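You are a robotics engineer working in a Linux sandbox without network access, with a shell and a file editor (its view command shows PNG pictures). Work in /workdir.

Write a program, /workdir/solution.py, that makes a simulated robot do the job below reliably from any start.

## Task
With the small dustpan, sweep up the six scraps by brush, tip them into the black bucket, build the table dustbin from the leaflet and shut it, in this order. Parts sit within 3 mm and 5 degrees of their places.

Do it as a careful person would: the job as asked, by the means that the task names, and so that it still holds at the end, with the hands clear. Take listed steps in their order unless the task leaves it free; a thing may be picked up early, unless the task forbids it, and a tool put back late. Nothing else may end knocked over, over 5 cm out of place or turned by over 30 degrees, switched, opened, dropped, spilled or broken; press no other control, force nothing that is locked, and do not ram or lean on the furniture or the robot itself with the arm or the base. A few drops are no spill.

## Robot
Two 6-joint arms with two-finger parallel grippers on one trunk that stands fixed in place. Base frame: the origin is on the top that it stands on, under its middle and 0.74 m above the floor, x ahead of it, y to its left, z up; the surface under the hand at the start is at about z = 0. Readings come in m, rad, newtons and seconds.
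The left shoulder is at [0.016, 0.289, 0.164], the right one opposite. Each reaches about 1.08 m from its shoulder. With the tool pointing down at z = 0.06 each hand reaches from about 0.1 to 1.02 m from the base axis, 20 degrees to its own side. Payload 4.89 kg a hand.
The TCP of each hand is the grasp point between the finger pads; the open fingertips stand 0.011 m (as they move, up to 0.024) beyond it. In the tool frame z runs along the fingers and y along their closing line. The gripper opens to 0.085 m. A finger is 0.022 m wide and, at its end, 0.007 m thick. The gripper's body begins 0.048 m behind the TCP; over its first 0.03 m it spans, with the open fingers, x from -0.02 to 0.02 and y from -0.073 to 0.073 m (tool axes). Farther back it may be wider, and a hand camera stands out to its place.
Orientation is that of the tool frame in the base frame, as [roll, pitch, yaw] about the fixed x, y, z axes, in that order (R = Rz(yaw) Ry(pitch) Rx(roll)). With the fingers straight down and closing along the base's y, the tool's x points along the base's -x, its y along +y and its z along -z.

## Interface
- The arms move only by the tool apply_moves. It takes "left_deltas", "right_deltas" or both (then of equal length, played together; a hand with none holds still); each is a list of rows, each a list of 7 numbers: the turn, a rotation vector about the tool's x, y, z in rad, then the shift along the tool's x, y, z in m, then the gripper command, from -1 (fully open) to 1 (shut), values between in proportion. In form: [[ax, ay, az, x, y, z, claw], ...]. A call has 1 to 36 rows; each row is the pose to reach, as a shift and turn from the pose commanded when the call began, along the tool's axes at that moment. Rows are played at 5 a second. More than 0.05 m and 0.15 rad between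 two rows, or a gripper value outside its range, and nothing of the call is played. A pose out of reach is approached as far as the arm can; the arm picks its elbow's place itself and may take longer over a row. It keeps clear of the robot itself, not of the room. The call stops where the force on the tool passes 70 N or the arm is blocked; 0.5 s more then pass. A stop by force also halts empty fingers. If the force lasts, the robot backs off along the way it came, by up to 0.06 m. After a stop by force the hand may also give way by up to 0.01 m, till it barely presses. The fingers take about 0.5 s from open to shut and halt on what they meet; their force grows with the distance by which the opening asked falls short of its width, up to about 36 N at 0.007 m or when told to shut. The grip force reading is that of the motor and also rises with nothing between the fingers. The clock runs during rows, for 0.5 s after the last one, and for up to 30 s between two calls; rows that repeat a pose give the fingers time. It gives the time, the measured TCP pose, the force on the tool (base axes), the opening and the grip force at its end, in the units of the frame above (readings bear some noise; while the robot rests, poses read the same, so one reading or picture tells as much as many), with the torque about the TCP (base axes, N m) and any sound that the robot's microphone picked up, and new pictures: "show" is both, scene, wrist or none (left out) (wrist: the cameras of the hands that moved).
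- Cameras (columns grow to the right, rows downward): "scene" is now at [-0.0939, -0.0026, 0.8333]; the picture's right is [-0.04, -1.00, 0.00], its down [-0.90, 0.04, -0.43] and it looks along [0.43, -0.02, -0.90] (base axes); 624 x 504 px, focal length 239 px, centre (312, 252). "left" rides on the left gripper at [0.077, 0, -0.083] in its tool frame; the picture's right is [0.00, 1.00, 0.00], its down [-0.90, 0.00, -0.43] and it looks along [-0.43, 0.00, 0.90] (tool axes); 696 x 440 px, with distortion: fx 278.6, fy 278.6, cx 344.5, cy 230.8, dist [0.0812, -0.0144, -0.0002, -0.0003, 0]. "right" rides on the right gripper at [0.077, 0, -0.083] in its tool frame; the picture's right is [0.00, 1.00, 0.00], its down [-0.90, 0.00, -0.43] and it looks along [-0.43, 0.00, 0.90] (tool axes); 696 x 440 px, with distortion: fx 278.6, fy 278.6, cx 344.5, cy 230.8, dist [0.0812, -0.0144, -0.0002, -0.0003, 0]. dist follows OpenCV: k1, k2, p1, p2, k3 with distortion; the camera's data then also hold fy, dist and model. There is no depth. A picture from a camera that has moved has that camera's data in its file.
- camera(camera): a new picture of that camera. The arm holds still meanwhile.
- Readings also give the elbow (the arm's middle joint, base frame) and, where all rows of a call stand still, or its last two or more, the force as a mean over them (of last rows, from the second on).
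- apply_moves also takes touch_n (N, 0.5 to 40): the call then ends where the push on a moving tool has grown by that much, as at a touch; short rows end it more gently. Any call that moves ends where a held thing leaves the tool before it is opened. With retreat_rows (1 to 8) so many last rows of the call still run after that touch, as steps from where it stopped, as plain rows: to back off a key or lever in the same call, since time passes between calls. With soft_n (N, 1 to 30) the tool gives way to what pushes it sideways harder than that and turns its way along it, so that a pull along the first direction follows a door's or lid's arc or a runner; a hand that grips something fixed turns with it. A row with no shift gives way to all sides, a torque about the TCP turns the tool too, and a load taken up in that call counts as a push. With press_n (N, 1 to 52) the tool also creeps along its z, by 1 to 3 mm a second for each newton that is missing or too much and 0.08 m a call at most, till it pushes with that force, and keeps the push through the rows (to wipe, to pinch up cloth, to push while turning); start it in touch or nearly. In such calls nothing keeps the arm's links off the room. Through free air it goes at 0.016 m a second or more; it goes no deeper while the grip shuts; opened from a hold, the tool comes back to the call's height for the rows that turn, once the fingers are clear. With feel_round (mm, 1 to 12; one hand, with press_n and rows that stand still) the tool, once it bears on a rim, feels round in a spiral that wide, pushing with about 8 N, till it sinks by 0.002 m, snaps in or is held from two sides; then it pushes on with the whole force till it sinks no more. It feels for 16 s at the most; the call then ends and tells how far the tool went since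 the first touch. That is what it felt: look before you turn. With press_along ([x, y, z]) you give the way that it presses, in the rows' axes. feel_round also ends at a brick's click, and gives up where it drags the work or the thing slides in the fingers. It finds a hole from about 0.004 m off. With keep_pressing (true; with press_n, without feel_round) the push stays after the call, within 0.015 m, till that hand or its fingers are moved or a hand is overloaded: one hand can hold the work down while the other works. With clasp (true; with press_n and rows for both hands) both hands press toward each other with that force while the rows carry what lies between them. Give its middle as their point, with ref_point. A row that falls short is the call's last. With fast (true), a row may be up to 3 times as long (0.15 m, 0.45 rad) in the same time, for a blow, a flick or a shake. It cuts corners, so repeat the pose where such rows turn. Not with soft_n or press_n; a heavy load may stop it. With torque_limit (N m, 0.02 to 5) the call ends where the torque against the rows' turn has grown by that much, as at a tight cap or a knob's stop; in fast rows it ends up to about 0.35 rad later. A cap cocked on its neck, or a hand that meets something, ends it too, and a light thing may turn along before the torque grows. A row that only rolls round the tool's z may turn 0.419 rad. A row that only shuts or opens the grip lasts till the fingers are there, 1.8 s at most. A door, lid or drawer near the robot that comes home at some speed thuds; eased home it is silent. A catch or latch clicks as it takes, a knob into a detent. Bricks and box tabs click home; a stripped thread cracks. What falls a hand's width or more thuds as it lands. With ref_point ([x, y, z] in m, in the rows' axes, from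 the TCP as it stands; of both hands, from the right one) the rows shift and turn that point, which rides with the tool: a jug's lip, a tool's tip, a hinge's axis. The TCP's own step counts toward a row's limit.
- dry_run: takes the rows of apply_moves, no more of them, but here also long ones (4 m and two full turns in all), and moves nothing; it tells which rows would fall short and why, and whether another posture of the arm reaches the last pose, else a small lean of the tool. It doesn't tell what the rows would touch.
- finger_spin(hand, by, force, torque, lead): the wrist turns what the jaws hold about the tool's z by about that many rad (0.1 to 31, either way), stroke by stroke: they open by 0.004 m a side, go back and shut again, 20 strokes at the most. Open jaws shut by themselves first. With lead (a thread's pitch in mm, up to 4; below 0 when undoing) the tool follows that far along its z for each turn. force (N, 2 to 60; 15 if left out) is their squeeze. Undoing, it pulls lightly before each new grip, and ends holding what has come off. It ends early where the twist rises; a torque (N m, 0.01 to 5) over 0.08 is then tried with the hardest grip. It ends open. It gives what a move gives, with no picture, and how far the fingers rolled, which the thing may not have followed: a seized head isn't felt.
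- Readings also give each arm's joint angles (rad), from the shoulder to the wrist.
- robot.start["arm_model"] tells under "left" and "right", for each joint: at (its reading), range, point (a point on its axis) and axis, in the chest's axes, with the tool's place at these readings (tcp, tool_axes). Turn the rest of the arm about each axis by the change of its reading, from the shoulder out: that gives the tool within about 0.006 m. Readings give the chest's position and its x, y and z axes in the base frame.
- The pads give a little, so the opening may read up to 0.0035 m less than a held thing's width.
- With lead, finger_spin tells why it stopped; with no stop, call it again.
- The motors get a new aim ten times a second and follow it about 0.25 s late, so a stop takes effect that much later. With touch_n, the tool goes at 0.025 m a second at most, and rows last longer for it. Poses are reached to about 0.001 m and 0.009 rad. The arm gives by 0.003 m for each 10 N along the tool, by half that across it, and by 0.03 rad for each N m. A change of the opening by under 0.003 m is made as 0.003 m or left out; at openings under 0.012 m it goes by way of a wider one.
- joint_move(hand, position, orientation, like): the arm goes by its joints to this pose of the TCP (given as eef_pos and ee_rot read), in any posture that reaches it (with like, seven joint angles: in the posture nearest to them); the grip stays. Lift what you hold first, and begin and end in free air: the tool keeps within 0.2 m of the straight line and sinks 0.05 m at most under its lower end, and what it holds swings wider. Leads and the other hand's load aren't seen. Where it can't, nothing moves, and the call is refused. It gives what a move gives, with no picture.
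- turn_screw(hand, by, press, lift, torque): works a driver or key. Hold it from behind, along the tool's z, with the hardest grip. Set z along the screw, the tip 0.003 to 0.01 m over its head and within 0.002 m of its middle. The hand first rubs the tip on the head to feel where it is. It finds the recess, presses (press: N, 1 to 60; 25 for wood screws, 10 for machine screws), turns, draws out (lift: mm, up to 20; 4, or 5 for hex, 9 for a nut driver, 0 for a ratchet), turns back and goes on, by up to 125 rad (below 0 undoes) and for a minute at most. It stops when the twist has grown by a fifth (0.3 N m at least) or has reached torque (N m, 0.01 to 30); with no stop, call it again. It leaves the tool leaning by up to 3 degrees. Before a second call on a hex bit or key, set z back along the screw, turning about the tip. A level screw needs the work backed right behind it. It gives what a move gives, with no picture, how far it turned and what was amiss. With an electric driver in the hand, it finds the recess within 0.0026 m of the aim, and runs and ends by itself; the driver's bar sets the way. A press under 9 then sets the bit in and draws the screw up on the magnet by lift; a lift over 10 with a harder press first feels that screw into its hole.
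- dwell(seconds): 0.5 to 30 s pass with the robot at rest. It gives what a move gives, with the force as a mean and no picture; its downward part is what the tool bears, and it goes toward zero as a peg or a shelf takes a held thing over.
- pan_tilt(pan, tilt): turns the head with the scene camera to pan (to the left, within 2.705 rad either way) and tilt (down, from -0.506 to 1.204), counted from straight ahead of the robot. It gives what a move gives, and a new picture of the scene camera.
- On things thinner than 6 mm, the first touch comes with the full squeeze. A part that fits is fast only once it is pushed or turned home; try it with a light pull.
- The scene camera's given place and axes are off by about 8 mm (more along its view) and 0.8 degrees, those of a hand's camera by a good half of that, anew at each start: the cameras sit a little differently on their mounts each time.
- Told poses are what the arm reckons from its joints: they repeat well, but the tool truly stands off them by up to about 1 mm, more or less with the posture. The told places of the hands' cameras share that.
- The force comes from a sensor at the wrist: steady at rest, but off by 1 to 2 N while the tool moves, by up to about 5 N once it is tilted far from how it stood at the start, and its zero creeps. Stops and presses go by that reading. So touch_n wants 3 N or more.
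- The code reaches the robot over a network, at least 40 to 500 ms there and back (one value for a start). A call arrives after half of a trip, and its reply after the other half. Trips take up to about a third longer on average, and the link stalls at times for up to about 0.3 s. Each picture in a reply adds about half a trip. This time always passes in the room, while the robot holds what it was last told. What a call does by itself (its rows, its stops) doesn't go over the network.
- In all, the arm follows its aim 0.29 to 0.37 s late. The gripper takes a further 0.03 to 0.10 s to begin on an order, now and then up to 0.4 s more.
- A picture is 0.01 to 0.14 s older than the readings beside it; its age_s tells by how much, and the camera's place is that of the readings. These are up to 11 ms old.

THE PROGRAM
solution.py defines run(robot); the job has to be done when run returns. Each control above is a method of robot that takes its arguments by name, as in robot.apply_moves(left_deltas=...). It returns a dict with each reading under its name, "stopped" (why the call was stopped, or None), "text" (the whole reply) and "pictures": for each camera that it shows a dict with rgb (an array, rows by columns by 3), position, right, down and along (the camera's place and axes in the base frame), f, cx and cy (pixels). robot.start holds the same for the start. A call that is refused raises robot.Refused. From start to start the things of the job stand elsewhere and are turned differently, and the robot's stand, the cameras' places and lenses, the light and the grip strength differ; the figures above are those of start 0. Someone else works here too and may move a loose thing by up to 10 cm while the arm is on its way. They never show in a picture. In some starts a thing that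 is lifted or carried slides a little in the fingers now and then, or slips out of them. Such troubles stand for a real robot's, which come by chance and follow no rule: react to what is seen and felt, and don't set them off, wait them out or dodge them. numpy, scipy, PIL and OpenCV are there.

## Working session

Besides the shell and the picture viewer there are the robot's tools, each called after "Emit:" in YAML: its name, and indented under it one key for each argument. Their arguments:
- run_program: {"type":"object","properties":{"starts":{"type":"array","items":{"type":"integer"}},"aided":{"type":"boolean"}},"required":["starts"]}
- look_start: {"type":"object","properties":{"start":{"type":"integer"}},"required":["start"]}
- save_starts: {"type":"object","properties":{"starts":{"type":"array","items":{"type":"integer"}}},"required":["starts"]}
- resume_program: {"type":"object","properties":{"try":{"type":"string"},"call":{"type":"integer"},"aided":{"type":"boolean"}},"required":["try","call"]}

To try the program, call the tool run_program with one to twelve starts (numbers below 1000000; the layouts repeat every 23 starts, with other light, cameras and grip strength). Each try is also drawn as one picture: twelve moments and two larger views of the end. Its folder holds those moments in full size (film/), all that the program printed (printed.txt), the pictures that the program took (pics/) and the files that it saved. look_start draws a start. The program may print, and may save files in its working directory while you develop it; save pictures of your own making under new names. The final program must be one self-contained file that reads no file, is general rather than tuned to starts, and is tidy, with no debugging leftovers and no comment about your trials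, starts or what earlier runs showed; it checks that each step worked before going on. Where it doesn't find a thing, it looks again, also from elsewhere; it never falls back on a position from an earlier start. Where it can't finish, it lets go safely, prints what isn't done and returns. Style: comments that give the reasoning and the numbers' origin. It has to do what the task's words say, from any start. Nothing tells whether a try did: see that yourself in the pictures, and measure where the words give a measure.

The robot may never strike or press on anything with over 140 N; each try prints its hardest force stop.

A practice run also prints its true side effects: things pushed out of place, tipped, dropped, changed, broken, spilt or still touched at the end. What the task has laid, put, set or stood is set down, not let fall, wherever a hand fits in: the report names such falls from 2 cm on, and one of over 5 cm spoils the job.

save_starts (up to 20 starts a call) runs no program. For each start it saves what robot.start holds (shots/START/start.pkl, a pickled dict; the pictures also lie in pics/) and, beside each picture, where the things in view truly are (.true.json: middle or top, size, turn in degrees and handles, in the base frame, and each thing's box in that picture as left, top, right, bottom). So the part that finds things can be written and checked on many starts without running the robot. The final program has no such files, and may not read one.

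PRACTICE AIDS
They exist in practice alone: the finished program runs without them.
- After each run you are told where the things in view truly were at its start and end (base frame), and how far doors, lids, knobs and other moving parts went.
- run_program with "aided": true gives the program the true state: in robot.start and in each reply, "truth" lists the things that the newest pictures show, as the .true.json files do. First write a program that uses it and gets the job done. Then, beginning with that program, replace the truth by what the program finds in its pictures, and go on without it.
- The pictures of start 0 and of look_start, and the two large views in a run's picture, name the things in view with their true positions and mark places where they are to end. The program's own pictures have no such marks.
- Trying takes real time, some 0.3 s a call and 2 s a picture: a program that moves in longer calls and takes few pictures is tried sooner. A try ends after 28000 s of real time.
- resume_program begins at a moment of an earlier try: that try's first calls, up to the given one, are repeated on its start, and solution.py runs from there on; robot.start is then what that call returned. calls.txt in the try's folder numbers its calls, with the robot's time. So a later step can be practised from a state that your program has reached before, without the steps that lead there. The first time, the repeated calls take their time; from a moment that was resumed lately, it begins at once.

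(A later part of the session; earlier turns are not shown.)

```bash
cd /workdir; cat src/80_build.py src/90_run.py; cat dev/x_log.py
```

```text
# ---------------------------------------------------------------------------------------
# Building, in the order of the leaflet. Seats are poses in the plinth's frame, whose -y is
# the bin's front; the heights are those at which the parts come to rest.
# ---------------------------------------------------------------------------------------

FLOOR, LEDGE, SHELL_TOP, COLLAR_FOOT, CLIP_FOOT = 0.012, 0.046, 0.150, 0.140, 0.145
UNCLICKED = 0.001      # how much higher a part rests before it has clicked
COLLAR_TOP = COLLAR_FOOT + 0.03
# The spots on which the two hands press for each click. A part clicks only under a straight
# push, and the clips sit outside the bin's foot, so that the other hand must hold it down.
PRESS = {"shell": [[(side * 0.0635, 0, SHELL_TOP + UNCLICKED) for side in (-1, 1)],
                   [(0, side * 0.0535, SHELL_TOP + UNCLICKED) for side in (-1, 1)]],
         "collar": [[(side * 0.0595, 0, COLLAR_TOP + UNCLICKED) for side in (-1, 1)]],
         "hook": [[(-0.081, 0, CLIP_FOOT + 0.023), (0.0595, 0, COLLAR_TOP)]],
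         "comb": [[(0.081, 0, CLIP_FOOT + 0.023), (-0.0595, 0, COLLAR_TOP)]],
         "label": [[(side * 0.003, -0.074, CLIP_FOOT + 0.023), (side * 0.0595, 0.005, COLLAR_TOP)] for side in (-1, 1)]}
PUSHES = (5, 10, 15, 20, 25, 30)      # N a hand; the task gives 6 to 30 N for push fits


def finished_bin(site):
    """The outside of the finished bin, with its lid open, at this pose of the plinth."""
    collar, lid = Thing("collar", COLLAR, site @ shift(z=COLLAR_FOOT)), open_lid()
    lid.move(collar.pose)
    return [Thing("shell", SHELL, site @ shift(z=FLOOR)), collar, lid] + [
        Thing(name, KINDS[name].shape, site @ shift(z=CLIP_FOOT) @ frame) for name, frame in TENONS.items()]


def lid_strokes(site):
    """Tool paths on which the front edge of the shut fingertips leads the lid down, 95 mm from
    its hinge. They begin behind the open lid and end on the shut one."""
    hinge = site @ shift(z=COLLAR_FOOT) @ HINGE
    spots = [apply(turn(x=-angle), (0, -0.095, 0.001)) + (0, 0.011, 0) for angle in np.linspace(108, 0, 19) * DEG]
    return [np.array([hinge @ shift(*spot) @ turn(y=lean) @ turn(z=side * math.pi / 2) @ DOWN @ shift(z=-tip_reach(0)) for spot in spots])
            for lean in np.array([0, -15, 15]) * DEG for side in (-1, 1)]


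class Builder(Sweeper):
    """Builds the bin and shuts it."""

    def press_poses(self, name, site, things):
        """Poses in which the shut fingertips of both hands bear on a part's spots, or None. The hands
        lean apart by the same angle, so that their pushes cancel but for the downward part."""
        best = (np.inf, None)
        for spots, order, lean in itertools.product(PRESS[name], (1, -1), np.array([12, 18, 25]) * DEG):
            spots, options = apply(site, spots)[::order], []
            for hand, spot, away in zip(HANDS, spots, spots - spots[::-1]):
                leaning = flat(*spot[:2], math.atan2(away[1], away[0]), spot[2]) @ turn(y=lean) @ DOWN
                poses = np.array([leaning @ turn(z=roll) @ shift(z=-tip_reach(0)) for roll in np.arange(4) * math.pi / 2])
                free = np.min([self.slack(hand, poses @ shift(z=-back), 0, things, WORK).min(1) for back in (0.008, 0.04)], 0) > 0
                # Shut, the fingertips are 22 by 14 mm; they bear best with their long side across the lean.
                options.append([(0.3 * (i % 2 == 0) + 0.05 * abs(joints(hand, poses)[0][i, 5]), poses[i], figure(hand, poses[i:i + 1], 0)[0])
                                for i in np.flatnonzero(free)])
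            for left, right in itertools.product(*options):
                gap = ball_gaps(left[2], right[2])
                cost = left[0] + right[0] + 2 * lean + 20 * max(0.07 - gap, 0)
                if gap > ARMS_APART + 0.003 and cost < best[0]:
                    best = (cost, {"left": left[1], "right": right[1]})
        return best[1]

    def lid_stroke(self, site, things):
        """A hand and its path for shutting the lid, or None."""
        for path, hand in itertools.product(lid_strokes(site), HANDS):
            poses = np.concatenate([[shift(z=0.04) @ path[0]], path[:-1], [shift(z=0.05) @ path[-1]]])
            if self.slack(hand, poses, 0, [thing for thing in things if thing.name != "lid"], WORK).min() > 0:
                return hand, path
        return None

    def choose_site(self):
        """A pose for the plinth at which both hands can work on the bin, and the loose things that
        lie too near it. Best is the middle of the table, with the bin's front toward the robot."""
        plinth = self.named("plinth")
        outline = np.mgrid[-0.065:0.066:0.01, -0.055:0.056:0.01, 0:1].T.reshape(-1, 3)
        sites = [(-0.8, plinth.pose @ turn(z=flip)) for flip in FLIPS] + [
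            (0, flat(x, y, yaw * DEG)) for x in np.arange(0.2, 0.39, 0.02) for y in np.arange(-0.12, 0.13, 0.02) for yaw in (-90, -70, -110)]
        ranked = []
        for cost, site in sites:
            # The parts that go on after the shell must still be within reach beside it.
            near = [thing for thing in self.in_sight(plinth) if thing.room(apply(site, outline)).min()
                    < (0.05 if thing.name in TENONS else 0.008 if thing.name in ("roll", "pod", "lid") else 0.025)]
            near = [thing for thing in near if thing.name != "lid"]
            # The shoulders swing 0.22 m round the arms' columns, at the height of the bin.
            between = all(norm(site[:2, 3] - (SHOULDER * MIRROR[hand])[:2]) > 0.35 for hand in HANDS)
            if between and all(thing.loose for thing in near):
                cost += 4 * norm(site[:2, 3] - (0.29, 0)) + 0.8 * wrap(yaw_of(site) + math.pi / 2) ** 2
                ranked.append((cost + sum(0.6 + 3 * thing.shape.radius for thing in near), site, near))
        for _, site, near in sorted(ranked, key=lambda entry: entry[0])[:60]:
            fixed = [thing for thing in self.things if not thing.loose and thing.name != "lid"]
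            whole = finished_bin(site)
            if self.lid_stroke(site, fixed + whole) and all(
                    self.press_poses(name, site, fixed + (whole[:1] if name == "shell" else whole)) for name in PRESS):
                return site, near
        raise NoWay("there is no place at which both hands can build the bin")

    def lay_plinth(self):
        self.catch_up()
        plinth = self.named("plinth")
        site, near = self.choose_site()
        self.reserved["bin"] = [Thing("site", Shape([Prism(200, 180, 0, 150)]), site)]
        for thing in near:
            self.put_aside(thing)
        if not same_place("plinth", plinth.pose, site, 0.005, 0.1):
            self.bring(plinth, [lowering(site @ turn(z=flip)) for flip in FLIPS])
        plinth.pose = min((plinth.pose @ turn(z=flip) for flip in FLIPS), key=lambda pose: apart(pose, site)[1])
        plinth.loose = False

    def seat(self, thing, seats, entry, shorts=(0,), play=0.003):
        """Puts a part on the bin, at any of its seats, and sees that it lies there. It meets its seat
        at the entry height; where the fingers have no room it is let go one of the shorts above it."""
        plinth = self.named("plinth")

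        def once(whim):
            tracks = [lowering(plinth.pose @ shift(z=short) @ seat, entry - short, 100 * short) for seat in seats for short in shorts]
            way = self.take(thing, tracks, whim)
            seat = seats[[track is way.track for track in tracks].index(True) // len(shorts)]
            self.heard = ""
            self.put(way.hand, way.track, plinth)
            thing.put(plinth.pose @ seat)
            if not self.sits(thing, seat, [self.look(way.hand)], 0.0015, play) and not self.sits(
                    thing, seat, self.look_at(thing.middle(), 0.2, 3), 0.005, play):
                raise Trouble(f"the {thing.name} does not sit in its place")
            if thing.name in PRESS:
                thing.put(plinth.pose @ seat)

        self.persist(once)
        plinth.riders.append(thing)
        thing.loose = False

    def sits(self, thing, seat, views, doubt, play):
        """Whether the pictures show a part within the play (and the task's 5 degrees) of its seat."""
        plinth, tilt = self.named("plinth"), min(doubt / thing.shape.radius, 0.15)
        self.missing = [other for other in self.missing if other is not thing]
        self.follow_up(plinth, views, (0.0015, 0.0015, 0.0005, 0, 0, 0.02))
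        if not self.follow_up(thing, views, (doubt, doubt, doubt if len(views) > 1 else 0.0002, tilt, tilt, tilt)):
            self.lose(thing)
            return False
        return same_place(thing.name, thing.pose, plinth.pose @ seat, play, 5 * DEG)

    def press(self, name):
        """Presses on a part's spots with both hands, harder step by step, until it clicks."""
        poses = self.press_poses(name, self.named("plinth").pose, self.things)
        if not poses:
            raise NoWay(f"the hands have no room to press the {name}")
        first, second = RANDOM.permutation(HANDS)
        for hand in (first, second):
            self.grip(hand, 0)
            self.travel(hand, poses[hand] @ shift(z=-0.04), then=[poses[hand]], other_stays=hand == second)
        for hand in HANDS:
            self.feel(hand, poses[hand] @ shift(z=-0.005), force=3)
        try:
            for push in PUSHES:
                self.send({hand: np.tile(np.eye(4), (8, 1, 1)) for hand in HANDS}, press_n=push)
                if "snap" in self.heard:
                    break
        finally:
            # Both let go together, or the one that stayed might tip the bin.
            self.send({hand: np.array([shift(z=-back) for back in (0.004, 0.012, 0.025, 0.045)]) for hand in HANDS})

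    def click(self, thing):
        def once(_):
            if "snap" not in self.heard:
                self.press(thing.name)
            if "snap" not in self.heard:
                self.follow_up(self.named("plinth"), self.look_at(thing.middle(), 0.25), ON_TABLE)
                raise Trouble(f"the {thing.name} does not click")
        self.persist(once, 3)
        thing.move(shift(z=-UNCLICKED))
        if "pop" in self.heard and thing.name != "shell":
            # A joint below has come apart; a push on the collar shuts both that there are.
            self.heard = ""
            self.press("collar")

    def lay_rolls(self):
        rolls = sorted((thing for thing in self.things if thing.name == "roll"), key=lambda roll: roll.middle()[1])
        places = sorted((-POCKET * MM, POCKET * MM), key=lambda x: apply(self.named("plinth").pose, (x, 0, 0))[1])
        for roll, x in zip(rolls, places):
            self.seat(roll, [flat(x, 0, flip, FLOOR + 0.0125) @ turn(y=rolled) @ shift(z=-0.0125)
                             for flip in FLIPS for rolled in np.array([0, -30, 30]) * DEG], 0.01, (0, 0.004))

    def lay_pod(self):
        self.seat(self.named("pod"), [flat(0, 0, yaw, FLOOR) for yaw in np.arange(0, 360, 30) * DEG], 0.01)

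    def fit_shell(self):
        self.seat(self.named("shell"), [flat(0, 0, flip, FLOOR + UNCLICKED) for flip in FLIPS], 0.01)
        self.click(self.named("shell"))

    def hang_bucket(self):
        # The bucket can slide 3 mm in the shell, but hoop and collar go over it only if it is near the middle.
        self.seat(self.named("bucket"), [flat(0, 0, flip, LEDGE) for flip in FLIPS], SHELL_TOP - LEDGE, play=0.002)

    def lay_hoop(self):
        # The inner finger would meet the bucket's rim, 2 mm below the hoop's top, before the hoop is down.
        self.seat(self.named("hoop"), [flat(0, 0, flip, SHELL_TOP) for flip in FLIPS], 0.01, (0.004, 0.006))

    def fit_collar(self):
        self.seat(self.named("collar"), [shift(z=COLLAR_FOOT + UNCLICKED)], 0.021)
        self.click(self.named("collar"))

    def fit_clip(self, name):
        self.seat(self.named(name), [shift(z=CLIP_FOOT + UNCLICKED) @ TENONS[name]], 0.015, (0.0015, 0.004))
        self.click(self.named(name))

    def shut_lid(self, whim):
        plinth, lid = self.named("plinth"), self.named("lid")
        self.follow_up(plinth, self.look_at(lid.pose[:3, 3], 0.28, 1), (0.003, 0.003, 0.001, 0, 0, 0.03))
        stroke = self.lid_stroke(plinth.pose, self.things)
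        if not stroke:
            raise NoWay("no hand has room to shut the lid")
        hand, path = stroke
        self.grip(hand, 0)
        self.travel(hand, shift(z=0.04) @ path[0], then=path)
        self.feel(hand, path[0])
        self.play(hand, lines(path[:-1], 0.005), touch_n=10)
        self.feel(hand, shift(z=-0.003) @ path[-1], 0.002, 4 + 8 * whim)
        self.glide(hand, shift(z=0.06) @ self.pose(hand))
        # Of all its angles, the lid is taken to stand at the one that suits the pictures best.
        hinge = self.named("collar").pose @ HINGE
        lid.put(hinge)
        views, fits = self.look_at(lid.middle(), 0.25, 2, (50,)), []
        for angle in np.arange(0, 100, 8) * DEG:
            lid.put(hinge @ turn(x=-angle))
            fits.append((fit(lid, views, self.in_sight(), (0.001, 0.001, 0.001, 0.05, 0, 0), hinge)[0], lid.pose.copy()))
        lid.put(max(fits, key=lambda entry: entry[0])[1])
        if apart(lid.pose, hinge)[1] > 4 * DEG:
            raise Trouble("the lid still stands open")


def steps_of(job):
    return {"find the things": job.survey,
            "sweep the scraps into the bucket": job.sweep,
            "lay the plinth": lambda: job.persist(lambda _: job.lay_plinth()),
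            "lay the rolls in": job.lay_rolls,
            "lay the pod in": job.lay_pod,
            "click the shell on": job.fit_shell,
            "hang the bucket in": job.hang_bucket,
            "lay the hoop on": job.lay_hoop,
            "click the collar on": job.fit_collar,
            **{f"click the {name} on": functools.partial(job.fit_clip, name) for name in TENONS},
            "shut the lid": lambda: job.persist(job.shut_lid, 3),
            "put the tools back": job.tidy_up}


def run(robot):
    job = Builder(robot)
    steps = steps_of(job)
    try:
        for what, step in list(steps.items()):
            step()
            del steps[what]
    except (Trouble, Stuck) as trouble:
        print(f"Stopped: {trouble}. Not done: {'; '.join(steps)}.")
    job.stand_clear()
# ---- development wrapper: logging, snapshots, resume ----
import time as _time, pickle as _pickle, os as _os, traceback as _tb, json as _json
_LOG=open('log.txt','w',buffering=1); _S=dict(calls=0,depth=0,t=0.0,truth={},t0=_time.time(),pics=0)
def L(*a): print(f"[{_S['calls']:4d} {_S['t']:5.0f}]"+' '*_S['depth'],*a,file=_LOG)
_print=print
def print(*a,**k):
    if 'file' not in k: L('PRINT',*a)
    _print(*a,**k)
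class _Proxy:
    def __init__(s,r): s.r=r; s.start=r.start; s.Refused=r.Refused
    def __getattr__(s,n):
        f=getattr(s.r,n)
        def g(**k):
            _S['calls']+=1; out=f(**k); _S['t']=out.get('t',_S['t']) or _S['t']
            if n=='camera':
                _S['pics']+=1
                _S['truth']=out.get('truth') or []
            if out.get('stopped') and 'as much as was asked' not in out['stopped']: L('STOPPED',out['stopped'][:200])
            _S['text']=out.get('text',''); _S['last']=k
            if out.get('heard'): L('HEARD',out['heard'])
            if 'press_n' in k: L('press',k['press_n'],*[f"{h} z{out[h+'_eef_pos'][2]:.4f} F{np.round(out[h+'_force'],0)}" for h in HANDS])
            return out
        return g
_TN={'bin plinth':'plinth','bin shell':'shell','black bucket':'bucket','liner hoop':'hoop','lid collar':'collar','small dustpan':'pan','hand brush':'brush','small bag roll':'roll','charcoal pod':'pod','brush comb':'comb','brush hook':'hook','label clip':'label'}
def P(p): return f"({p[0,3]*1000:.1f} {p[1,3]*1000:.1f} {p[2,3]*1000:.1f} y{yaw_of(p)/DEG:.0f} t{tilt_of(p)/DEG:.1f})"
def _true(thing):
    c=[t for t in _S['truth'] if _TN.get(t['name'])==thing.name]
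    if not c: return ''
    pts=np.concatenate([apply(t.pose,t.shape.skin) for t in (thing.group() if thing.name=='collar' else [thing])])
    t=min(c,key=lambda t:norm(np.array(t['centre'])-thing.middle()))
    return f" | true-mid {np.round((np.array(t['centre'])-thing.middle())*1000,0)} y{t['yaw']} t{t['tilt']}"
def _d(a):
    if isinstance(a,Thing): return a.name
    if isinstance(a,Way): return f"<{a.hand} w{a.grasp.width*1000:.0f} c{a.cost:.2f} at{np.round(a.grasp.pose[:3,3]*1000)} lean{lean_of(a.track.poses[-1]@a.grasp.pose)/DEG:.0f}>"
    if isinstance(a,Track): return 'to'+P(a.poses[-1])
    if isinstance(a,np.ndarray): return P(a) if a.shape==(4,4) else str(np.round(a,3)) if a.size<5 else ''
    if isinstance(a,(str,int,float,bool,np.bool_)): return str(round(a,3) if isinstance(a,float) else a)
    return ''
def _wrap(cls,name,after=None,quiet=False):
    f=getattr(cls,name)
    def g(self,*a,**k):
        if not quiet: L(name,*filter(None,map(_d,a))); _S['depth']+=1
        try: r=f(self,*a,**k)
        except Exception as e:
            if not getattr(e,'logged',0): e.logged=1; L('RAISE',type(e).__name__,e,'in',name); 'short' in str(e) and L('TEXT',[l[:200] for l in _S['text'].split('\n') if 'row' in l or 'reach' in l],*[f"{h} {P(self.pose(h))} q{np.round(self.reading[h+'_joint angles'],2)}" for h in HANDS])
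            raise
        finally:
            if not quiet: _S['depth']-=1
        if after: after(self,r,*a)
        return r
    setattr(cls,name,g)
_fit=fit; _last=[0,0]
def fit(*a,**k):
    r=_fit(*a,**k); _last[:]=r; return r
_locate=locate
def locate(t,c,o):
    r=_locate(t,c,o); L('locate',t.name,np.round(r,2),P(t.pose),_true(t)); return r
_fu=Watcher.follow_up
def _follow_up(self,t,views,doubt,frame=None,**k):
    b=t.pose.copy(); m=t.middle(); r=_fu(self,t,views,doubt,frame,**k)
    L(f"fu {t.name} pic{_S['pics']} {'' if r else 'NOT '}{_last[0]:.2f}/{_last[1]} d{np.round((t.middle()-m)*1000,1)} {apart(b,t.pose)[1]/DEG:.1f}deg",P(t.pose),_true(t)); return r
Watcher.follow_up=_follow_up
for _n in 'survey find inspect lose scan'.split(): _wrap(Watcher,_n)
for _n in 'pick put bring put_aside put_back'.split(): _wrap(Handler,_n)
for _n in 'set_up brush_in tip'.split(): _wrap(Sweeper,_n)
for _n in 'seat press shut_lid'.split(): _wrap(Builder,_n)
_wrap(Sweeper,'stroke',lambda s,r,*a:L('stroke',r),True)
_LK=[]; _look=Watcher.look
def _look2(self,hand):
    things=[(t.name,t.pose.copy(),[self.things.index(r) for r in t.riders]) for t in self.things]
    v=_look(self,hand); _LK.append(dict(pic=_S['pics'],hand=hand,camera=v.camera,fingers=v.fingers[0].pose,gap=self.gap(hand),body=v.body,lens=v.lens,bend=v.bend,things=things,
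        load=self.things.index(self.load[hand]) if self.load[hand] else None,truth=_S['truth'],sum=int(v.rgb.sum())))
    with open('looks.pkl','ab') as f: _pickle.dump(_LK.pop(),f)
    return v
Watcher.look=_look2
_FL=[]
def _floor(s,r,h,view):
    if s.load[h].name=='pan': _FL.append((_S['pics'],*floor_of(s.load[h],view))); _pickle.dump(_FL,open('floors.pkl','wb'))
_wrap(Handler,'check_load',_floor,True)
_wrap(Sweeper,'look_for_scraps',lambda s,r,*a:L('scraps pic',_S['pics'],[tuple(int(v) for v in np.round(apply(inverse(a[2].pose) if len(a)>2 else np.eye(4),x.pose[:3,3])[:2]*1000)) for x in s.scraps()]),True)
_wrap(Builder,'choose_site',lambda s,r,*a:L('site',P(r[0]),[t.name for t in r[1]]),True)
_wrap(Rig,'feel',lambda s,r,h,goal,*a:L('feel',h,r,'left',np.round((goal-s.pose(h))[:3,3]*1000,1),'F',np.round(s.reading[h+'_force'],0)),True)
_wrap(Rig,'grip',lambda s,r,h,gap:gap==0 and s.grasp is not None and L('grip',h,round(r*1000,1)),True)
_wrap(Mover,'travel',None,True)
_SH={'leaflet':LEAFLET,'table':TABLE,'lid':LID,'scrap':SCRAP}
def _snap(job,step):
    T=job.things; ix=lambda ts:[T.index(t) for t in ts]
    tw=lambda t:(t.name,t.pose)
    _pickle.dump(dict(step=step,calls=_S['calls'],pics=_S['pics'],things=[(t.name,t.pose,t.loose,ix(t.riders)) for t in T],mount=job.mount,mount_error=job.mount_error,claw=job.claw,
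        missing=ix(job.missing),inspected=ix(job.inspected),homes=[(T.index(t),p) for t,p in job.homes.items()],reserved={k:[tw(t) for t in v] for k,v in job.reserved.items() if isinstance(k,str)}),open(f'snap{step}.pkl','wb'))
def _restore(job,path):
    d=_pickle.load(open(path,'rb'))
    mk=lambda n,p:Thing(n,_SH[n] if n in _SH else KINDS[n].shape if n in KINDS else Shape([Prism(200,180,0,150)]),p)
    T=job.things=[mk(n,p) for n,p,_,_ in d['things']]
    for t,(_,_,loose,r) in zip(T,d['things']): t.loose=loose; t.riders=[T[i] for i in r]
    job.table=job.named('table'); job.mount,job.mount_error,job.claw=d['mount'],d['mount_error'],d['claw']
    job.missing=[T[i] for i in d['missing']]; job.inspected=[T[i] for i in d['inspected']]; job.homes={T[i]:p for i,p in d['homes']}
    job.reserved={k:[mk(*t) for t in v] for k,v in d['reserved'].items()}; _S['calls']=d['calls']; _S['pics']=d['pics']
    return d['step']
def run(robot):
    cfg=_json.load(open('/workdir/dev/cfg.json')); px=_Proxy(robot)
    if cfg.get('snap'):
        px.start=dict(robot.start,pictures={h:dict(position=[0,0,0],right=[1,0,0],down=[0,1,0],along=[0,0,1]) for h in HANDS})
    job=Builder(px); first=_restore(job,cfg['snap']) if cfg.get('snap') else 0
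    if cfg.get('exp'):
        try: exec(open(cfg['exp']).read(),dict(globals(),job=job,cfg=cfg))
        except Exception: L(_tb.format_exc())
        if not cfg.get('go'): return
    try:
        for i,(what,step) in enumerate(steps_of(job).items()):
            if i<first or i in cfg.get('skip',[]): continue
            if i>cfg.get('last',99): break
            if i: _snap(job,i)
            L(f'==== {i} {what} (real {_time.time()-_S["t0"]:.0f}s)'); step()
    except (Trouble,Stuck) as e: print('Stopped:',e)
    except Exception: L(_tb.format_exc()); print('CRASH')
    job.stand_clear(); L(f'END real {_time.time()-_S["t0"]:.0f}s cpu {_time.process_time():.0f}')
```

```bash
cd /workdir; cat src/70_sweep.py; sed -n 1,70p src/54_search.py
```

```text
# ---------------------------------------------------------------------------------------
# Sweeping. The pan stands on the table before the scraps. Strokes are given in the pan's
# frame, as rows of x, y and heading of the brush; heading 0 leads straight into the pan.
# ---------------------------------------------------------------------------------------

SCRAPS, SCRAP_RADIUS = 6, 0.009
BRISTLES = np.array([0.0385, 0.014])      # half their width and depth
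MOUTH, DEEPEST = -0.03, 0.042             # where the brush runs straight from, and where it stops


def strokes_from(starts, headings):
    """Strokes that curve from these starts to the pan's mouth and then run straight in."""
    mouth, t = np.array([0, MOUTH]), np.linspace(0, 1, 40)[:, None, None]
    starts = np.minimum(starts, (np.inf, MOUTH - 0.015))
    handle = 0.4 * norm(mouth - starts)[:, None]
    second, third = starts + handle * np.column_stack([-np.sin(headings), np.cos(headings)]), mouth - handle * (0, 1)
    curve = (1 - t) ** 3 * starts + 3 * t * (1 - t) ** 2 * second + 3 * t * t * (1 - t) * third + t ** 3 * mouth
    places = np.concatenate([curve, np.linspace(mouth, (0, DEEPEST), 19)[1:, None] + 0 * starts])
    way = np.gradient(places, axis=0)
    return np.dstack([places, np.arctan2(-way[..., 0], way[..., 1])]).transpose(1, 0, 2)


def bearing_of(scraps):
    """The heading that pushes scraps toward the pan's mouth."""
    return np.arctan2(scraps[:, 0], np.maximum(-scraps[:, 1], 0.02))


def strokes_for(scraps, turned=1.0, back=0.04, aside=0.0):
    """A stroke for each scrap, which begins so far behind it."""
    headings = bearing_of(scraps) * turned
    sine, cosine = np.sin(headings), np.cos(headings)
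    return strokes_from(scraps + np.column_stack([back * sine + aside * cosine, aside * sine - back * cosine]), headings)


def brush_poses(pan, stroke):
    """The bristles skim the table, and rise with the 3 mm of the pan's ramp."""
    return np.array([pan @ flat(x, y, heading, np.interp(y, (-0.017, 0.005), (0.0005, 0.004))) for x, y, heading in stroke])


def beside_brush(spots, rows):
    """Where spots (stroke, spot, xy) lie across and along the brush, and those two directions."""
    side = np.column_stack([np.cos(rows[:, 2]), np.sin(rows[:, 2])])[:, None]
    ahead = side[..., ::-1] * (-1, 1)
    return dot(spots - rows[:, None, :2], side), dot(spots - rows[:, None, :2], ahead), side, ahead


def brushed(spots, strokes):
    """Where scraps (stroke, scrap, xy) end up, if they are discs that the brush and each other push."""
    for rows in strokes.transpose(1, 0, 2):
        across, along, side, ahead = beside_brush(spots, rows)
        forward, sideways = BRISTLES[1] + SCRAP_RADIUS - along, BRISTLES[0] + SCRAP_RADIUS - np.abs(across)
        met = (forward > 0) & (along > -BRISTLES[1]) & (sideways > 0)
        glancing = sideways < 0.8 * SCRAP_RADIUS
        spots = spots + (met * ~glancing * forward)[..., None] * ahead + (met * glancing * sideways * np.sign(across))[..., None] * side
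        between = spots[:, :, None] - spots[:, None]
        spots = spots + (between * (np.maximum(2 * SCRAP_RADIUS / (norm(between) + 1e-6) - 1, 0) / 2)[..., None]).sum(2)
    return spots


def work_left(spots):
    """About how many more strokes' worth each scrap is. One that is wider of the middle than
    0.046 m at the lip fouls the pan's wall, and one beside the pan is lost for this round."""
    x, y = np.abs(spots[..., 0]), spots[..., 1]
    wide = np.maximum(x - 0.025 - 0.6 * np.maximum(MOUTH - y, 0), 0)
    return np.where((y > 0.03) & (x < 0.046), 0, 1 + 30 * np.minimum(wide, 0.05) + 2 * ((y > -0.012) & (x > 0.046)))


def floor_of(pan, view):
    floor = apply(pan.pose, np.mgrid[-0.048:0.0485:MM, 0.024:0.094:MM, 0.005:0.006].T[0])
    shown = ~hidden(floor.reshape(-1, 3), view.camera[:3, 3], [pan] + view.fingers).reshape(floor.shape[:2])
    return sample(view.tones, view.pixels(floor)), shown & view.inside(view.pixels(floor))


BLOT = 9


def blot_on(pan, view):
    tones, shown = floor_of(pan, view)
    return 0


class Sweeper(Handler):
    """Sweeps the scraps into the pan and tips them into the bucket."""

    def scraps(self):
        return [thing for thing in self.things if thing.name == "scrap"]

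    def litter(self, views, middle, size, least):
        return Chart(views, middle, size, 0.002).litter(self.table, self.in_sight(*self.scraps()), least)

    def look_for_scraps(self, spot, count, pan=None):
        """Looks closely at the table round a spot, and notes the scraps that lie there now, and
        where the pan stands, which a stroke may have shoved."""
        views = self.look_at(spot, 0.27, count, (15, 30, 45))
        if not views:
            return
        if pan and not self.follow_up(pan, views, ON_TABLE, least=SURE):
            self.find(pan)
        found = [place for place in self.litter(views, spot[:2], 0.4, 0.6) if norm(place - spot) < 0.17]
        self.things = self.others(*[scrap for scrap in self.scraps() if norm(scrap.pose[:3, 3] - spot) < 0.17])
        self.things += [Thing("scrap", SCRAP, shift(*place)) for place in found]

    def find_scraps(self, views):
        """Whatever looks like a scrap in pictures of the whole table gets a closer look."""
        self.things = self.others(*self.scraps())
        suspects = np.array(self.litter(views, self.table.pose[:2, 3], (0.78, 1.28), 0.55)).reshape(-1, 3)
        for _ in range(6):
            if len(suspects) and len(self.scraps()) < SCRAPS:
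                spot = suspects[norm(suspects - suspects[0]) < 0.14].mean(0)
                self.look_for_scraps(spot, 3)
                suspects = suspects[norm(suspects - spot) > 0.14]

    def pan_places(self, heap):
        """Where the pan could stand for a heap of scraps: a cost, its pose, poses that the brush
        would pass through and the loose things that are in the way of either."""
        pan, brush = self.named("pan"), self.named("brush")
        things = self.others(pan, brush, *self.scraps())
        for heading, gap, aside in itertools.product(np.arange(0, 360, 15) * DEG, (0.035, 0.06), (0, -0.02, 0.02)):
            spots = apply(turn(z=-heading), heap)
            pose = turn(z=heading) @ shift((spots[:, 0].min() + spots[:, 0].max()) / 2 + aside, spots[:, 1].max() + gap)
            spots, under = apply(inverse(pose), heap)[:, :2], apply(pose, PAN.skin)
            on_table = (np.abs(apply(inverse(self.table.pose), under)[:, :2]) < (0.39, 0.64)).all()
            if not on_table or distance_to([brush] + self.scraps(), under, 0.02).min() < 0.008 or from_feet(under).min() < 0.015:
                continue
            # Beside the robot's feet a scrap has to be taken with the end of the brush.
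            keys = []
            for spot in spots:
                options = [brush_poses(pose, strokes_for(spot[None], aside=off)[0, :40:13]) for off in (0, -0.022, 0.022)]
                keys += [poses for poses in options if from_feet(carried(poses, BRUSH.skin[::3])).min() > 0.008][:1]
            if keys:
                cost = 0.5 * work_left(spots).sum() + np.abs(bearing_of(spots)).max() + 3 * (len(spots) - len(keys))
                keys = np.concatenate(keys + [brush_poses(pose, [(0, DEEPEST, 0)])])
                swept = np.concatenate([under, carried(keys, BRUSH.skin[::3]).reshape(-1, 3)])
                met = [thing for thing in things if distance_to([thing], swept, 0.02).min() < 0.008]
                if all(thing.loose for thing in met):
                    yield cost + sum(0.4 + 8 * thing.shape.radius for thing in met), pose, keys, met

    def plan_sweep(self, heap):
        """The best of the pan's places at which the hands can work: its pose, the brush's tracks
        and the things to be cleared away. None, if there is none."""
        pan, brush = self.named("pan"), self.named("brush")
        least, best = np.inf, None
        for cost, pose, keys, met in sorted(self.pan_places(heap), key=lambda place: place[0]):
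            tracks = [Track(np.array([shift(z=0.04) @ keys[0], *keys]) @ turn(z=flip), False, 0) for flip in FLIPS]
            for thing, use, moved in ((pan, [lowering(pose)], []), (brush, tracks, [(pan, pose)])):
                with self.supposing(moved, met + self.scraps()):
                    cost += self.effort(thing, use) if cost < least else 0
            if cost < least:
                least, best = cost, (pose, tracks, met)
        return best

    def tipping(self, bucket):
        """The tracks that tip the pan over a long wall of a bucket at this pose. The lip, 110 mm
        wide, stays 7 mm over the mouth of 112 by 92 mm, and a little short of its middle."""
        return [Track([bucket @ flat(0, 0, flip, 0.121 + height) @ shift(y=0.01) @ turn(x=angle * DEG) for angle, height in
                       ((-8, 0.035), (0, 0.004), (15, 0), (30, 0), (45, 0), (60, 0), (72, 0))], False, 0) for flip in FLIPS]

    def ready_bucket(self):
        """Moves the bucket if the pan cannot be tipped into it where it stands."""
        pan, bucket = self.named("pan"), self.named("bucket")

        def effort(pose):
            with self.supposing([(bucket, pose)], self.scraps()):
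                tracks = [track for track in self.tipping(pose)
                          if distance_to(self.others(pan, bucket), carried(np.array(track.poses), PAN.skin), 0.03).min() > 0.01]
                return self.effort(pan, tracks) if tracks else np.inf

        if effort(bucket.pose) > DETOUR + 1:
            places = sorted(((effort(pose), pose) for pose in self.free_places(bucket, near=np.array([0.35, 0.1, 0]), count=6)),
                            key=lambda place: place[0])
            if np.isinf(places[0][0]):
                raise NoWay("there is no place for the bucket at which the pan could be tipped")
            self.bring(bucket, [lowering(pose, cost=cost) for cost, pose in places[:8] if np.isfinite(cost)])

    def stroke(self, hand, flip):
        """Makes the stroke that promises to leave the least work. Returns whether there was one."""
        pan, brush = self.named("pan"), self.load[hand]
        spots = apply(inverse(pan.pose), [scrap.pose[:3, 3] for scrap in self.scraps()])[:, :2]
        near = spots[(norm(spots) < 0.3) & (spots[:, 1] < 0.01)]
        if not len(near):
            return False
        count = 500
        strokes = strokes_for(near[RANDOM.integers(len(near), size=count)], *RANDOM.uniform((0, 0.032, -0.028), (1.8, 0.06, 0.028), (count, 3)).T)
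        # The brush must come down beside the scraps, for it flicks away one that it lands on.
        across, along = beside_brush(spots[None], strokes[:, 0])[:2]
        strokes = strokes[outside(np.abs(across) - BRISTLES[0], np.abs(along) - BRISTLES[1]).min(1) > SCRAP_RADIUS + 0.007]
        # The scraps' places are known to some 3 mm, so each stroke is tried on several guesses.
        left = np.mean([work_left(brushed(spots + RANDOM.normal(0, 0.003, spots.shape) + 0 * strokes[:, :1, :2], strokes)).sum(1)
                        for _ in range(4)], 0)
        cost = left + 0.25 * np.abs(np.diff(strokes[..., 2])).sum(1)
        things, load = self.others(brush, *self.scraps()), self.load_points(hand)
        for i in [i for i in np.argsort(cost) if left[i] < work_left(spots).sum() - 0.3][:80]:
            tools = brush_poses(pan.pose, strokes[i]) @ turn(z=flip) @ inverse(self.hold[hand])
            before = np.concatenate([[shift(z=0.035) @ tools[0]], tools[:40:3]])
            if (self.slack(hand, tools[::3], self.gap(hand), things, WORK).min() > 0
                    and distance_to(things, carried(before, load), 0.02).min() > 0.005 and from_feet(carried(before, load)).min() > 0.005):
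                try:
                    self.travel(hand, before[0], then=tools[::8])
                except NoWay:
                    continue
                self.check_load(hand, self.look(hand))
                tools = brush_poses(pan.pose, strokes[i]) @ turn(z=flip) @ inverse(self.hold[hand])
                # Bristles that are a few mm too high wedge a scrap against the lip, so the table is felt for.
                self.glide(hand, shift(z=0.006) @ tools[0], 0.2)
                if self.feel(hand, shift(z=-0.005) @ tools[0], MM, 3):
                    tools = shift(z=self.pose(hand)[2, 3] + 0.0005 - tools[0][2, 3]) @ tools
                self.glide(hand, tools[0], 0.2)
                self.follow(hand, tools[1:], 0.2)
                # Backing off first frees the bristles, so that they lift no scrap.
                self.glide(hand, pan.pose @ shift(0, -0.012, 0.002) @ inverse(pan.pose) @ tools[-1], 0.15)
                self.glide(hand, shift(z=0.06) @ self.pose(hand), 0.3)
                return True
        return False

    def brush_in(self, tracks, whim):
        """Strokes and looks in turn, for as long as that gets scraps into the pan."""
        pan, brush = self.named("pan"), self.named("brush")
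        way = self.take(brush, tracks, whim)
        flip = math.pi * (way.track is tracks[1])
        for _ in range(10):
            self.look_for_scraps(apply(pan.pose, (0, -0.08, 0)), 2, pan)
            if not self.scraps() or not self.stroke(way.hand, flip):
                break
        self.stow(brush)

    def tip(self, whim):
        pan, bucket = self.named("pan"), self.named("bucket")
        way = self.take(pan, self.tipping(bucket.pose), whim)
        hand, poses = way.hand, np.array(way.track.poses)
        self.travel(hand, poses[0] @ inverse(self.hold[hand]), then=poses @ inverse(self.hold[hand]))
        view, before = self.look(hand), bucket.pose.copy()
        self.check_load(hand, view)
        if not self.follow_up(bucket, [view], ON_TABLE):
            self.lose(bucket)
            raise Trouble("the bucket is not where it was")
        tools = bucket.pose @ inverse(before) @ poses @ inverse(self.hold[hand])
        # A shake along the pan's floor loosens what still clings.
        shake = shift(*0.008 * poses[-1][:3, 1]) @ tools[-1]
        for _ in range(3):
            self.follow(hand, lines(tools), 0.35)
            self.play(hand, [shake, tools[-1]] * 3 + [tools[-1]] * 2)
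            self.follow(hand, lines(tools[::-1]), 0.7)
            view = self.look(hand)
            self.check_load(hand, view)
            if blot_on(pan, view) < BLOT:
                return
        raise Stuck("something stays in the pan")

    def set_up(self, _):
        """Clears the way to a heap of scraps and sets the pan before it. Returns the brush's tracks."""
        pan, brush = self.named("pan"), self.named("brush")
        self.catch_up()
        spots = np.array([scrap.pose[:3, 3] for scrap in self.scraps()])
        together = norm(spots[:, None] - spots) < 0.16
        plan = next(filter(None, map(self.plan_sweep, [spots[together[together.sum(1).argmax()]], *spots[:, None]])), None)
        if not plan:
            raise NoWay("there is no place from which to sweep the scraps up")
        pose, tracks, blockers = plan
        self.reserved["sweeping"] = [pan.twin(pose)] + [brush.twin(key) for key in tracks[0].poses]
        for thing in blockers:
            self.put_aside(thing)
        self.bring(pan, [lowering(pose)])
        self.ready_bucket()
        return tracks

    def survey(self):
        self.find_scraps(super().survey())

    def sweep(self):
        if not self.scraps():
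            self.find_scraps(self.scan())
        if not self.scraps():
            raise Stuck("no scraps are to be seen")
        for _ in range(5):
            tracks = self.persist(self.set_up)
            self.persist(functools.partial(self.brush_in, tracks))
            self.persist(self.tip)
            self.stow(self.named("pan"))
            del self.reserved["sweeping"]
            self.find_scraps(self.scan())
            if not self.scraps():
                return
        raise Stuck(f"{len(self.scraps())} scraps are still on the table")


# ---------------------------------------------------------------------------------------
# Searching. Pictures from several places are laid over each other in a level plane: what
# really lies at that height coincides, and all else blurs.
# ---------------------------------------------------------------------------------------

class Chart:
    """A part of the table (middle, size and cell in m) as these views show it."""

    def __init__(self, views, middle, size, cell):
        counts = [fft.next_fast_len(math.ceil(length / cell)) for length in np.broadcast_to(size, 2)]
        axes = [centre + (np.arange(count) - count // 2) * cell for centre, count in zip(middle, counts)]
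        self.views, self.cell = views, cell
        self.grid = np.stack(np.meshgrid(*axes, [0.0], indexing="ij"), -1)[:, :, 0].astype("f4")
        self.spectra = {}

    def layers(self, height, bare=False):
        """For each view: the view, its tones in the plane at this height, and where they count."""
        for view in self.views:
            pixels = view.pixels(self.grid + height * UP)
            valid = view.inside(pixels) & (sample(view.bare if bare else view.free, pixels, cv2.INTER_NEAREST) > 0)
            if valid.any():
                yield view, sample(view.tones, pixels), valid

    def spectrum(self, height):
        """The Fourier transform of the edges at this height. An edge is a complex number with
        twice its angle, so that its two sides add up while clutter cancels."""
        if height not in self.spectra:
            total, count = np.zeros(self.grid.shape[:2], "c8"), 1.0
            for _, tones, valid in self.layers(height):
                gx, gy = (cv2.Sobel(tones, -1, *order, scale=1 / 8) for order in ((0, 1), (1, 0)))
                xx, xy, yy = dot(gx, gx), dot(gx, gy), dot(gy, gy)
                total += valid * (yy - xx - 2j * xy) / (xx + yy + (1.3 * FAINT_EDGE) ** 2)
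                count = count + valid
            self.spectra[height] = fft.fft2(ndimage.gaussian_filter(total / count, 0.7).astype("c8"))
        return self.spectra[height]

    def places(self, shape, rest, yaws, count):
        """The likeliest places, as (score, pose), of a shape that lies in this rest."""
        thing = Thing("", shape, rest)
        points, tangents = apply(rest, shape.points), shape.tangents @ rest[:3, :3].T
        eyes = [(x * shape.radius, y * shape.radius, 0.45) for x, y in ((-1.5, 0), (1.5, 0), (0, -1.5), (0, 1.5))]
        weight = sum(1.0 - hidden(points, np.array(eye), [thing]) for eye in eyes)
        weight *= (np.abs(tangents[:, 2]) < 0.3) & (np.abs(shape.normals @ rest[2, :3]) < 0.08)
        level = np.rint(points[:, 2] / (2 * self.cell)).astype(int)
        levels = sorted(set(level), key=lambda k: -weight[level == k].sum())[:3]
        weight /= weight[np.isin(level, levels)].sum()
        best, best_yaw = np.full(self.grid.shape[:2], -1.0, "f4"), np.zeros(self.grid.shape[:2])
        for yaw in yaws:
            cells = np.rint(apply(turn(z=yaw), points)[:, :2] / self.cell).astype(int) % best.shape
            edge = weight * np.exp(2j * (np.arctan2(tangents[:, 1], tangents[:, 0]) + yaw))
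            product = 0
            for k in levels:
                stamp = np.zeros(best.shape, "c8")
                np.add.at(stamp, tuple(cells[level == k].T), edge[level == k])
                height = round(np.average(points[level == k, 2], weights=weight[level == k] + 1e-9), 3)
                product = product + self.spectrum(height) * fft.fft2(stamp).conj()
            score = fft.ifft2(product).real
            best_yaw[score > best] = yaw
            best = np.maximum(best, score)
        return [(best[cell], flat(*self.grid[cell][:2], best_yaw[cell]) @ rest)
                for cell in peaks(best, min(shape.radius / 2, 0.03) / self.cell)[:count]]

    def spots(self, tint, count):
        """Where patches of this tint lie, the clearest first. Glare pales a colour but keeps
        its hue, so only the direction away from grey is judged."""
        total, seen = np.zeros(self.grid.shape[:2], "f4"), 1.0
        hue = (np.array(tint) - GREY) / norm(np.array(tint) - GREY)
        for view, tones, valid in self.layers(0.02, bare=True):
            colour = tones[..., 1:] - view.table_tint - GREY
            along, off = colour @ hue, colour @ [hue[1], -hue[0]]
```

```bash
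cd /workdir; sed -n 70,220p src/54_search.py; cat lg; cat dev/ov.py dev/ed.py; tail -5 runs/038_start5/calls.txt; ls runs/038_start5 | head -30
```

```text
            along, off = colour @ hue, colour @ [hue[1], -hue[0]]
            total += valid * np.clip(along / norm(np.array(tint) - GREY) * 4 - 2, 0, 1) * (np.abs(off) < 0.2 * along)
            seen = seen + valid
        score = ndimage.gaussian_filter(total / seen, 0.006 / self.cell)
        return [self.grid[cell] for cell in peaks(score, 0.02 / self.cell)[:count] if score[cell] > 0.08]

    def oddness(self, things, height, where):
        """How much each cell differs in tint or grain from the surface round it (0 to 1; shade
        changes neither). Only cells in "where" count."""
        points, scores = self.grid[::2, ::2].reshape(-1, 3), [np.full(where.shape, np.nan)]

        def mean(values, weight, sigma):
            weight = weight.astype("f4")[..., None]
            total = cv2.GaussianBlur(np.dstack([values * weight, weight]), (0, 0), sigma / self.cell)
            return total[..., :-1] / (total[..., -1:] + 1e-6)

        for view, tones, valid in self.layers(height, bare=True):
            shown = (valid & where)[::2, ::2].ravel()
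            shown[shown] = ~hidden(points[shown] + (height - 0.002) * UP, view.camera[:3, 3], things)
            shown = cv2.erode(shown.reshape(where[::2, ::2].shape).astype("u1"), np.ones((3, 3)))
            valid = cv2.resize(shown, where.shape[::-1], interpolation=cv2.INTER_NEAREST) > 0
            plain = valid
            for _ in range(3):
                stain = norm(mean(tones[..., 1:] - mean(tones[..., 1:], plain, 0.018), valid, 0.002))
                plain = valid * np.where(stain < 0.04, 1, 0.01)
            grain = np.abs(mean(tones[..., :1] - mean(tones[..., :1], valid, 0.004), valid, 0.001))[..., 0]
            score = mean(np.minimum(stain / 0.12 + grain / 0.3, 1)[..., None], valid, 0.002)[..., 0]
            scores.append(np.where(valid, score, np.nan))
        count = np.isfinite(scores).sum(0)
        median = np.take_along_axis(np.sort(scores, 0), np.maximum(count - 1, 0)[None] // 2, 0)[0]
        return np.nan_to_num(median)

    def footprints(self, things, spare):
        """The cells that lie under these things, or less than "spare" from that."""
        covered = np.zeros(self.grid.shape[:2], "u1")
        for thing in things:
            for outline in thing.shape.footprints:
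                cells = (apply(thing.pose, outline) - self.grid[0, 0])[:, 1::-1] / self.cell
                cv2.fillConvexPoly(covered, cv2.convexHull(np.rint(cells).astype("i4")), 1)
        return ndimage.distance_transform_edt(covered == 0) * self.cell <= spare if covered.any() else covered > 0

    def litter(self, table, things, least):
        """Where scraps lie on the table, the clearest first, down to the least clearness given."""
        where = (np.abs(apply(inverse(table.pose), self.grid)[..., :2]) < (0.38, 0.63)).all(-1) & (self.grid[..., 0] > 0.01)
        where &= ~self.footprints([thing for thing in things if thing.lowest() < 0.02], 0.003)
        where &= from_feet(self.grid) > 0.02      # the shade round them
        # A scrap is some 18 mm across: this blur leaves it at about 0.8, and a stray edge at 0.3.
        score = ndimage.gaussian_filter(self.oddness(things, 0.006, where), 0.004 / self.cell)
        return [self.grid[cell].astype(float) for cell in peaks(score, 0.008 / self.cell) if score[cell] > least]


GREY = np.array([-0.07, -0.2])      # the tint of a grey thing, counted from that of the table


def peaks(score, spacing):
    """The cells that are highest within this many cells, the highest first."""
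    cells = np.argwhere((score == ndimage.maximum_filter(score, 2 * int(spacing) + 1)) & (score > 0))
    return sorted(map(tuple, cells), key=lambda cell: -score[cell])


def resting(shape, attitude):
    """The pose in which a shape lies on the table in this attitude, with its middle over the origin."""
    lowest = apply(attitude, shape.skin)[:, 2].min() if tilt_of(attitude) > 0 else 0
    return shift(*-apply(attitude, shape.middle)[:2], -lowest) @ attitude


def clip_attitudes(shape):
    """A clip can lie on either side, or on any long face of the hull round its profile."""
    corners = cv2.convexHull(np.concatenate([shape.skin, shape.points])[:, ::2].astype("f4") / MM)[:, 0]
    corners = cv2.approxPolyDP(corners, 1.0, True)[:, 0]
    faces = [b - a for a, b in zip(corners, np.roll(corners, -1, 0)) if norm(b - a) > 9]
    return [turn(y=math.atan2(z, x)) for x, z in faces] + [turn(x=side * math.pi / 2) for side in (-1, 1)]


class Kind:
    """How to find a kind of thing: its attitudes on the table, the turn about its z after which
    it looks the same, and for the small ones the tint, counted from that of the table."""

    def __init__(self, shape, period, attitudes=(np.eye(4),), tint=None):
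        self.shape, self.period, self.tint = shape, period * DEG, tint
        self.rests = [resting(shape, attitude) for attitude in attitudes]


# In the order in which they are looked for: the plainest first, which then claim their places.
KINDS = {"shell": Kind(SHELL, 180), "bucket": Kind(BUCKET, 180), "hoop": Kind(HOOP, 180), "plinth": Kind(PLINTH, 180),
         "collar": Kind(COLLAR, 360), "pan": Kind(PAN, 360), "brush": Kind(BRUSH, 180),
         "roll": Kind(ROLL, 180, tint=(-0.45, -0.11)), "pod": Kind(POD, 5, tint=(0.09, 0.64)),
         "comb": Kind(COMB, 360, clip_attitudes(COMB), (0.43, 0.72)),
         "hook": Kind(HOOK, 360, clip_attitudes(HOOK), (-0.53, -0.77)),
         "label": Kind(LABEL, 360, clip_attitudes(LABEL), (0.8, 0.4))}


def best_views(views, point, count=6):
    """The nearest views that show a point."""
    showing = [view for view in views if view.inside(view.pixels(point), 15)
               and view.free[tuple(view.pixels(point).astype(int)[::-1])]]
    return sorted(showing, key=lambda view: norm(view.camera[:3, 3] - point))[:count]


def locate(thing, chart, others):
    """Puts a thing where it suits the chart's views best. Returns the share of its edges that
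    were met there, and how much lower that is for the next best, different pose."""
    kind, candidates = KINDS[thing.name], []

    def vacant(point):
        return all(norm(other.middle()[:2] - point[:2]) > min(0.4 * other.shape.radius, 0.035) for other in others)

    if kind.tint:
        for spot in [spot for spot in chart.spots(kind.tint, 8) if vacant(spot)][:1]:
            views = best_views(chart.views, spot + 0.01 * UP, 4)
            for rest, yaw in itertools.product(kind.rests, np.arange(0, kind.period - 1e-6, 30 * DEG)):
                thing.put(flat(*spot[:2], yaw) @ rest)
                share, _ = fit(thing, views, others, (0.005, 0.005, 0, 0, 0, 0.18), rounds=1)
                candidates.append((share, thing.pose.copy()))
    else:
        # A shape that is nearly the same after half a turn is tried both ways.
        for yaws in np.arange(0, kind.period - 1e-6, 5 * DEG).reshape(-1, 36):
            places = chart.places(kind.shape, kind.rests[0], yaws, 10)
            candidates += [place for place in places if vacant(apply(place[1], kind.shape.middle))][:4]
    fits = []
    for _, pose in sorted(candidates, key=lambda place: -place[0])[:12]:
        thing.put(pose)
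        share, _ = fit(thing, best_views(chart.views, thing.middle()), others, (0.004, 0.004, 0, 0, 0, 0.1))
        fits.append((share, thing.pose.copy()))
    if not fits:
        return 0.0, 0.0
    share, pose = max(fits, key=lambda entry: entry[0])
    rivals = [rival for rival, other in fits if not same_place(thing.name, pose, other, 0.012, 0.4)]
    # It may lean on something; that is believed only if it suits the pictures clearly better.
    thing.put(pose)
    leaning, _ = fit(thing, best_views(chart.views, thing.middle()), others, (0.004, 0.004, 0.003, 0.06, 0.06, 0.05), rounds=4)
    if leaning < share + 0.08 or tilt_of(thing.pose @ inverse(pose)) < 3 * DEG:
        thing.put(pose)
        leaning = share
    return leaning, leaning - max(rivals, default=0.0)


def same_place(name, a, b, distance, angle):
    """Whether two poses of a kind of thing are alike, its symmetry allowed for."""
    middle, period, between = KINDS[name].shape.middle, KINDS[name].period, inverse(a) @ b
    return (norm(apply(a, middle) - apply(b, middle)) < distance
            and max(tilt_of(between), abs(wrap(yaw_of(between), period))) < angle)


#!/bin/bash
cat /workdir/runs/${1:-$(ls /workdir/runs | tail -1)}/log.txt | sed 's/stopped in row.*tool got/TOUCH/'
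import sys,glob,json,pickle; sys.path.insert(0,'/workdir/dev')
from lib import *
def load(run,pic,first,gap,snap):
    run=sorted(glob.glob('/workdir/runs/%s*'%run))[-1]; F=[f for f in sorted(glob.glob(run+'/pics/*.png'),key=lambda f:int(f.split('/')[-1].split('_')[0])) if not f.split('/')[-1].startswith('000')]
    f=F[pic-first]; p=json.load(open(f[:-3]+'json')); p['rgb']=cv2.imread(f)[...,::-1].copy(); h='left' if 'left' in f else 'right'; d=pickle.load(open(snap,'rb'))
    told=camera_pose(p); return View(p,told@d['mount_error'][h],Thing('f',gripper_shape(gap),told@inverse(d['mount'][h])),np.zeros((0,4)))
def draw(v,things,centre,half=110,zoom=3,gamma=0.6):
    im=cv2.resize((255*(v.rgb[...,::-1]/255.)**gamma).astype('u1'),None,fx=zoom,fy=zoom,interpolation=cv2.INTER_CUBIC)
    for t,c in things:
        pts,_=v.edges(t.group(),[x for x,_ in things if x.name!=t.name])
        for u in (v.pixels(pts)+0.5)*zoom-0.5: cv2.circle(im,tuple(np.rint(u).astype(int)),1,c,-1)
    u=(v.pixels(centre)*zoom).astype(int); H=half*zoom; im=cv2.copyMakeBorder(im,H,H,H,H,cv2.BORDER_CONSTANT)
    return im[u[1]:u[1]+2*H,u[0]:u[0]+2*H]
def sub(f,a,b):
    import glob
    f=glob.glob('/workdir/src/%s*'%f)[0] if f.isdigit() else f
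    s=open(f).read(); assert s.count(a)==1,(f,a,s.count(a)); open(f,'w').write(s.replace(a,b))
476 1089.3 s camera
477 1095.8 s apply_moves
478 1097.2 s apply_moves
479 1098.7 s apply_moves
480 1100.0 s apply_moves
calls.txt
film
film.png
log.txt
looks.pkl
pics
printed.txt
snap2.pkl
snap3.pkl
snap4.pkl
snap5.pkl
snap6.pkl
solution.py
```

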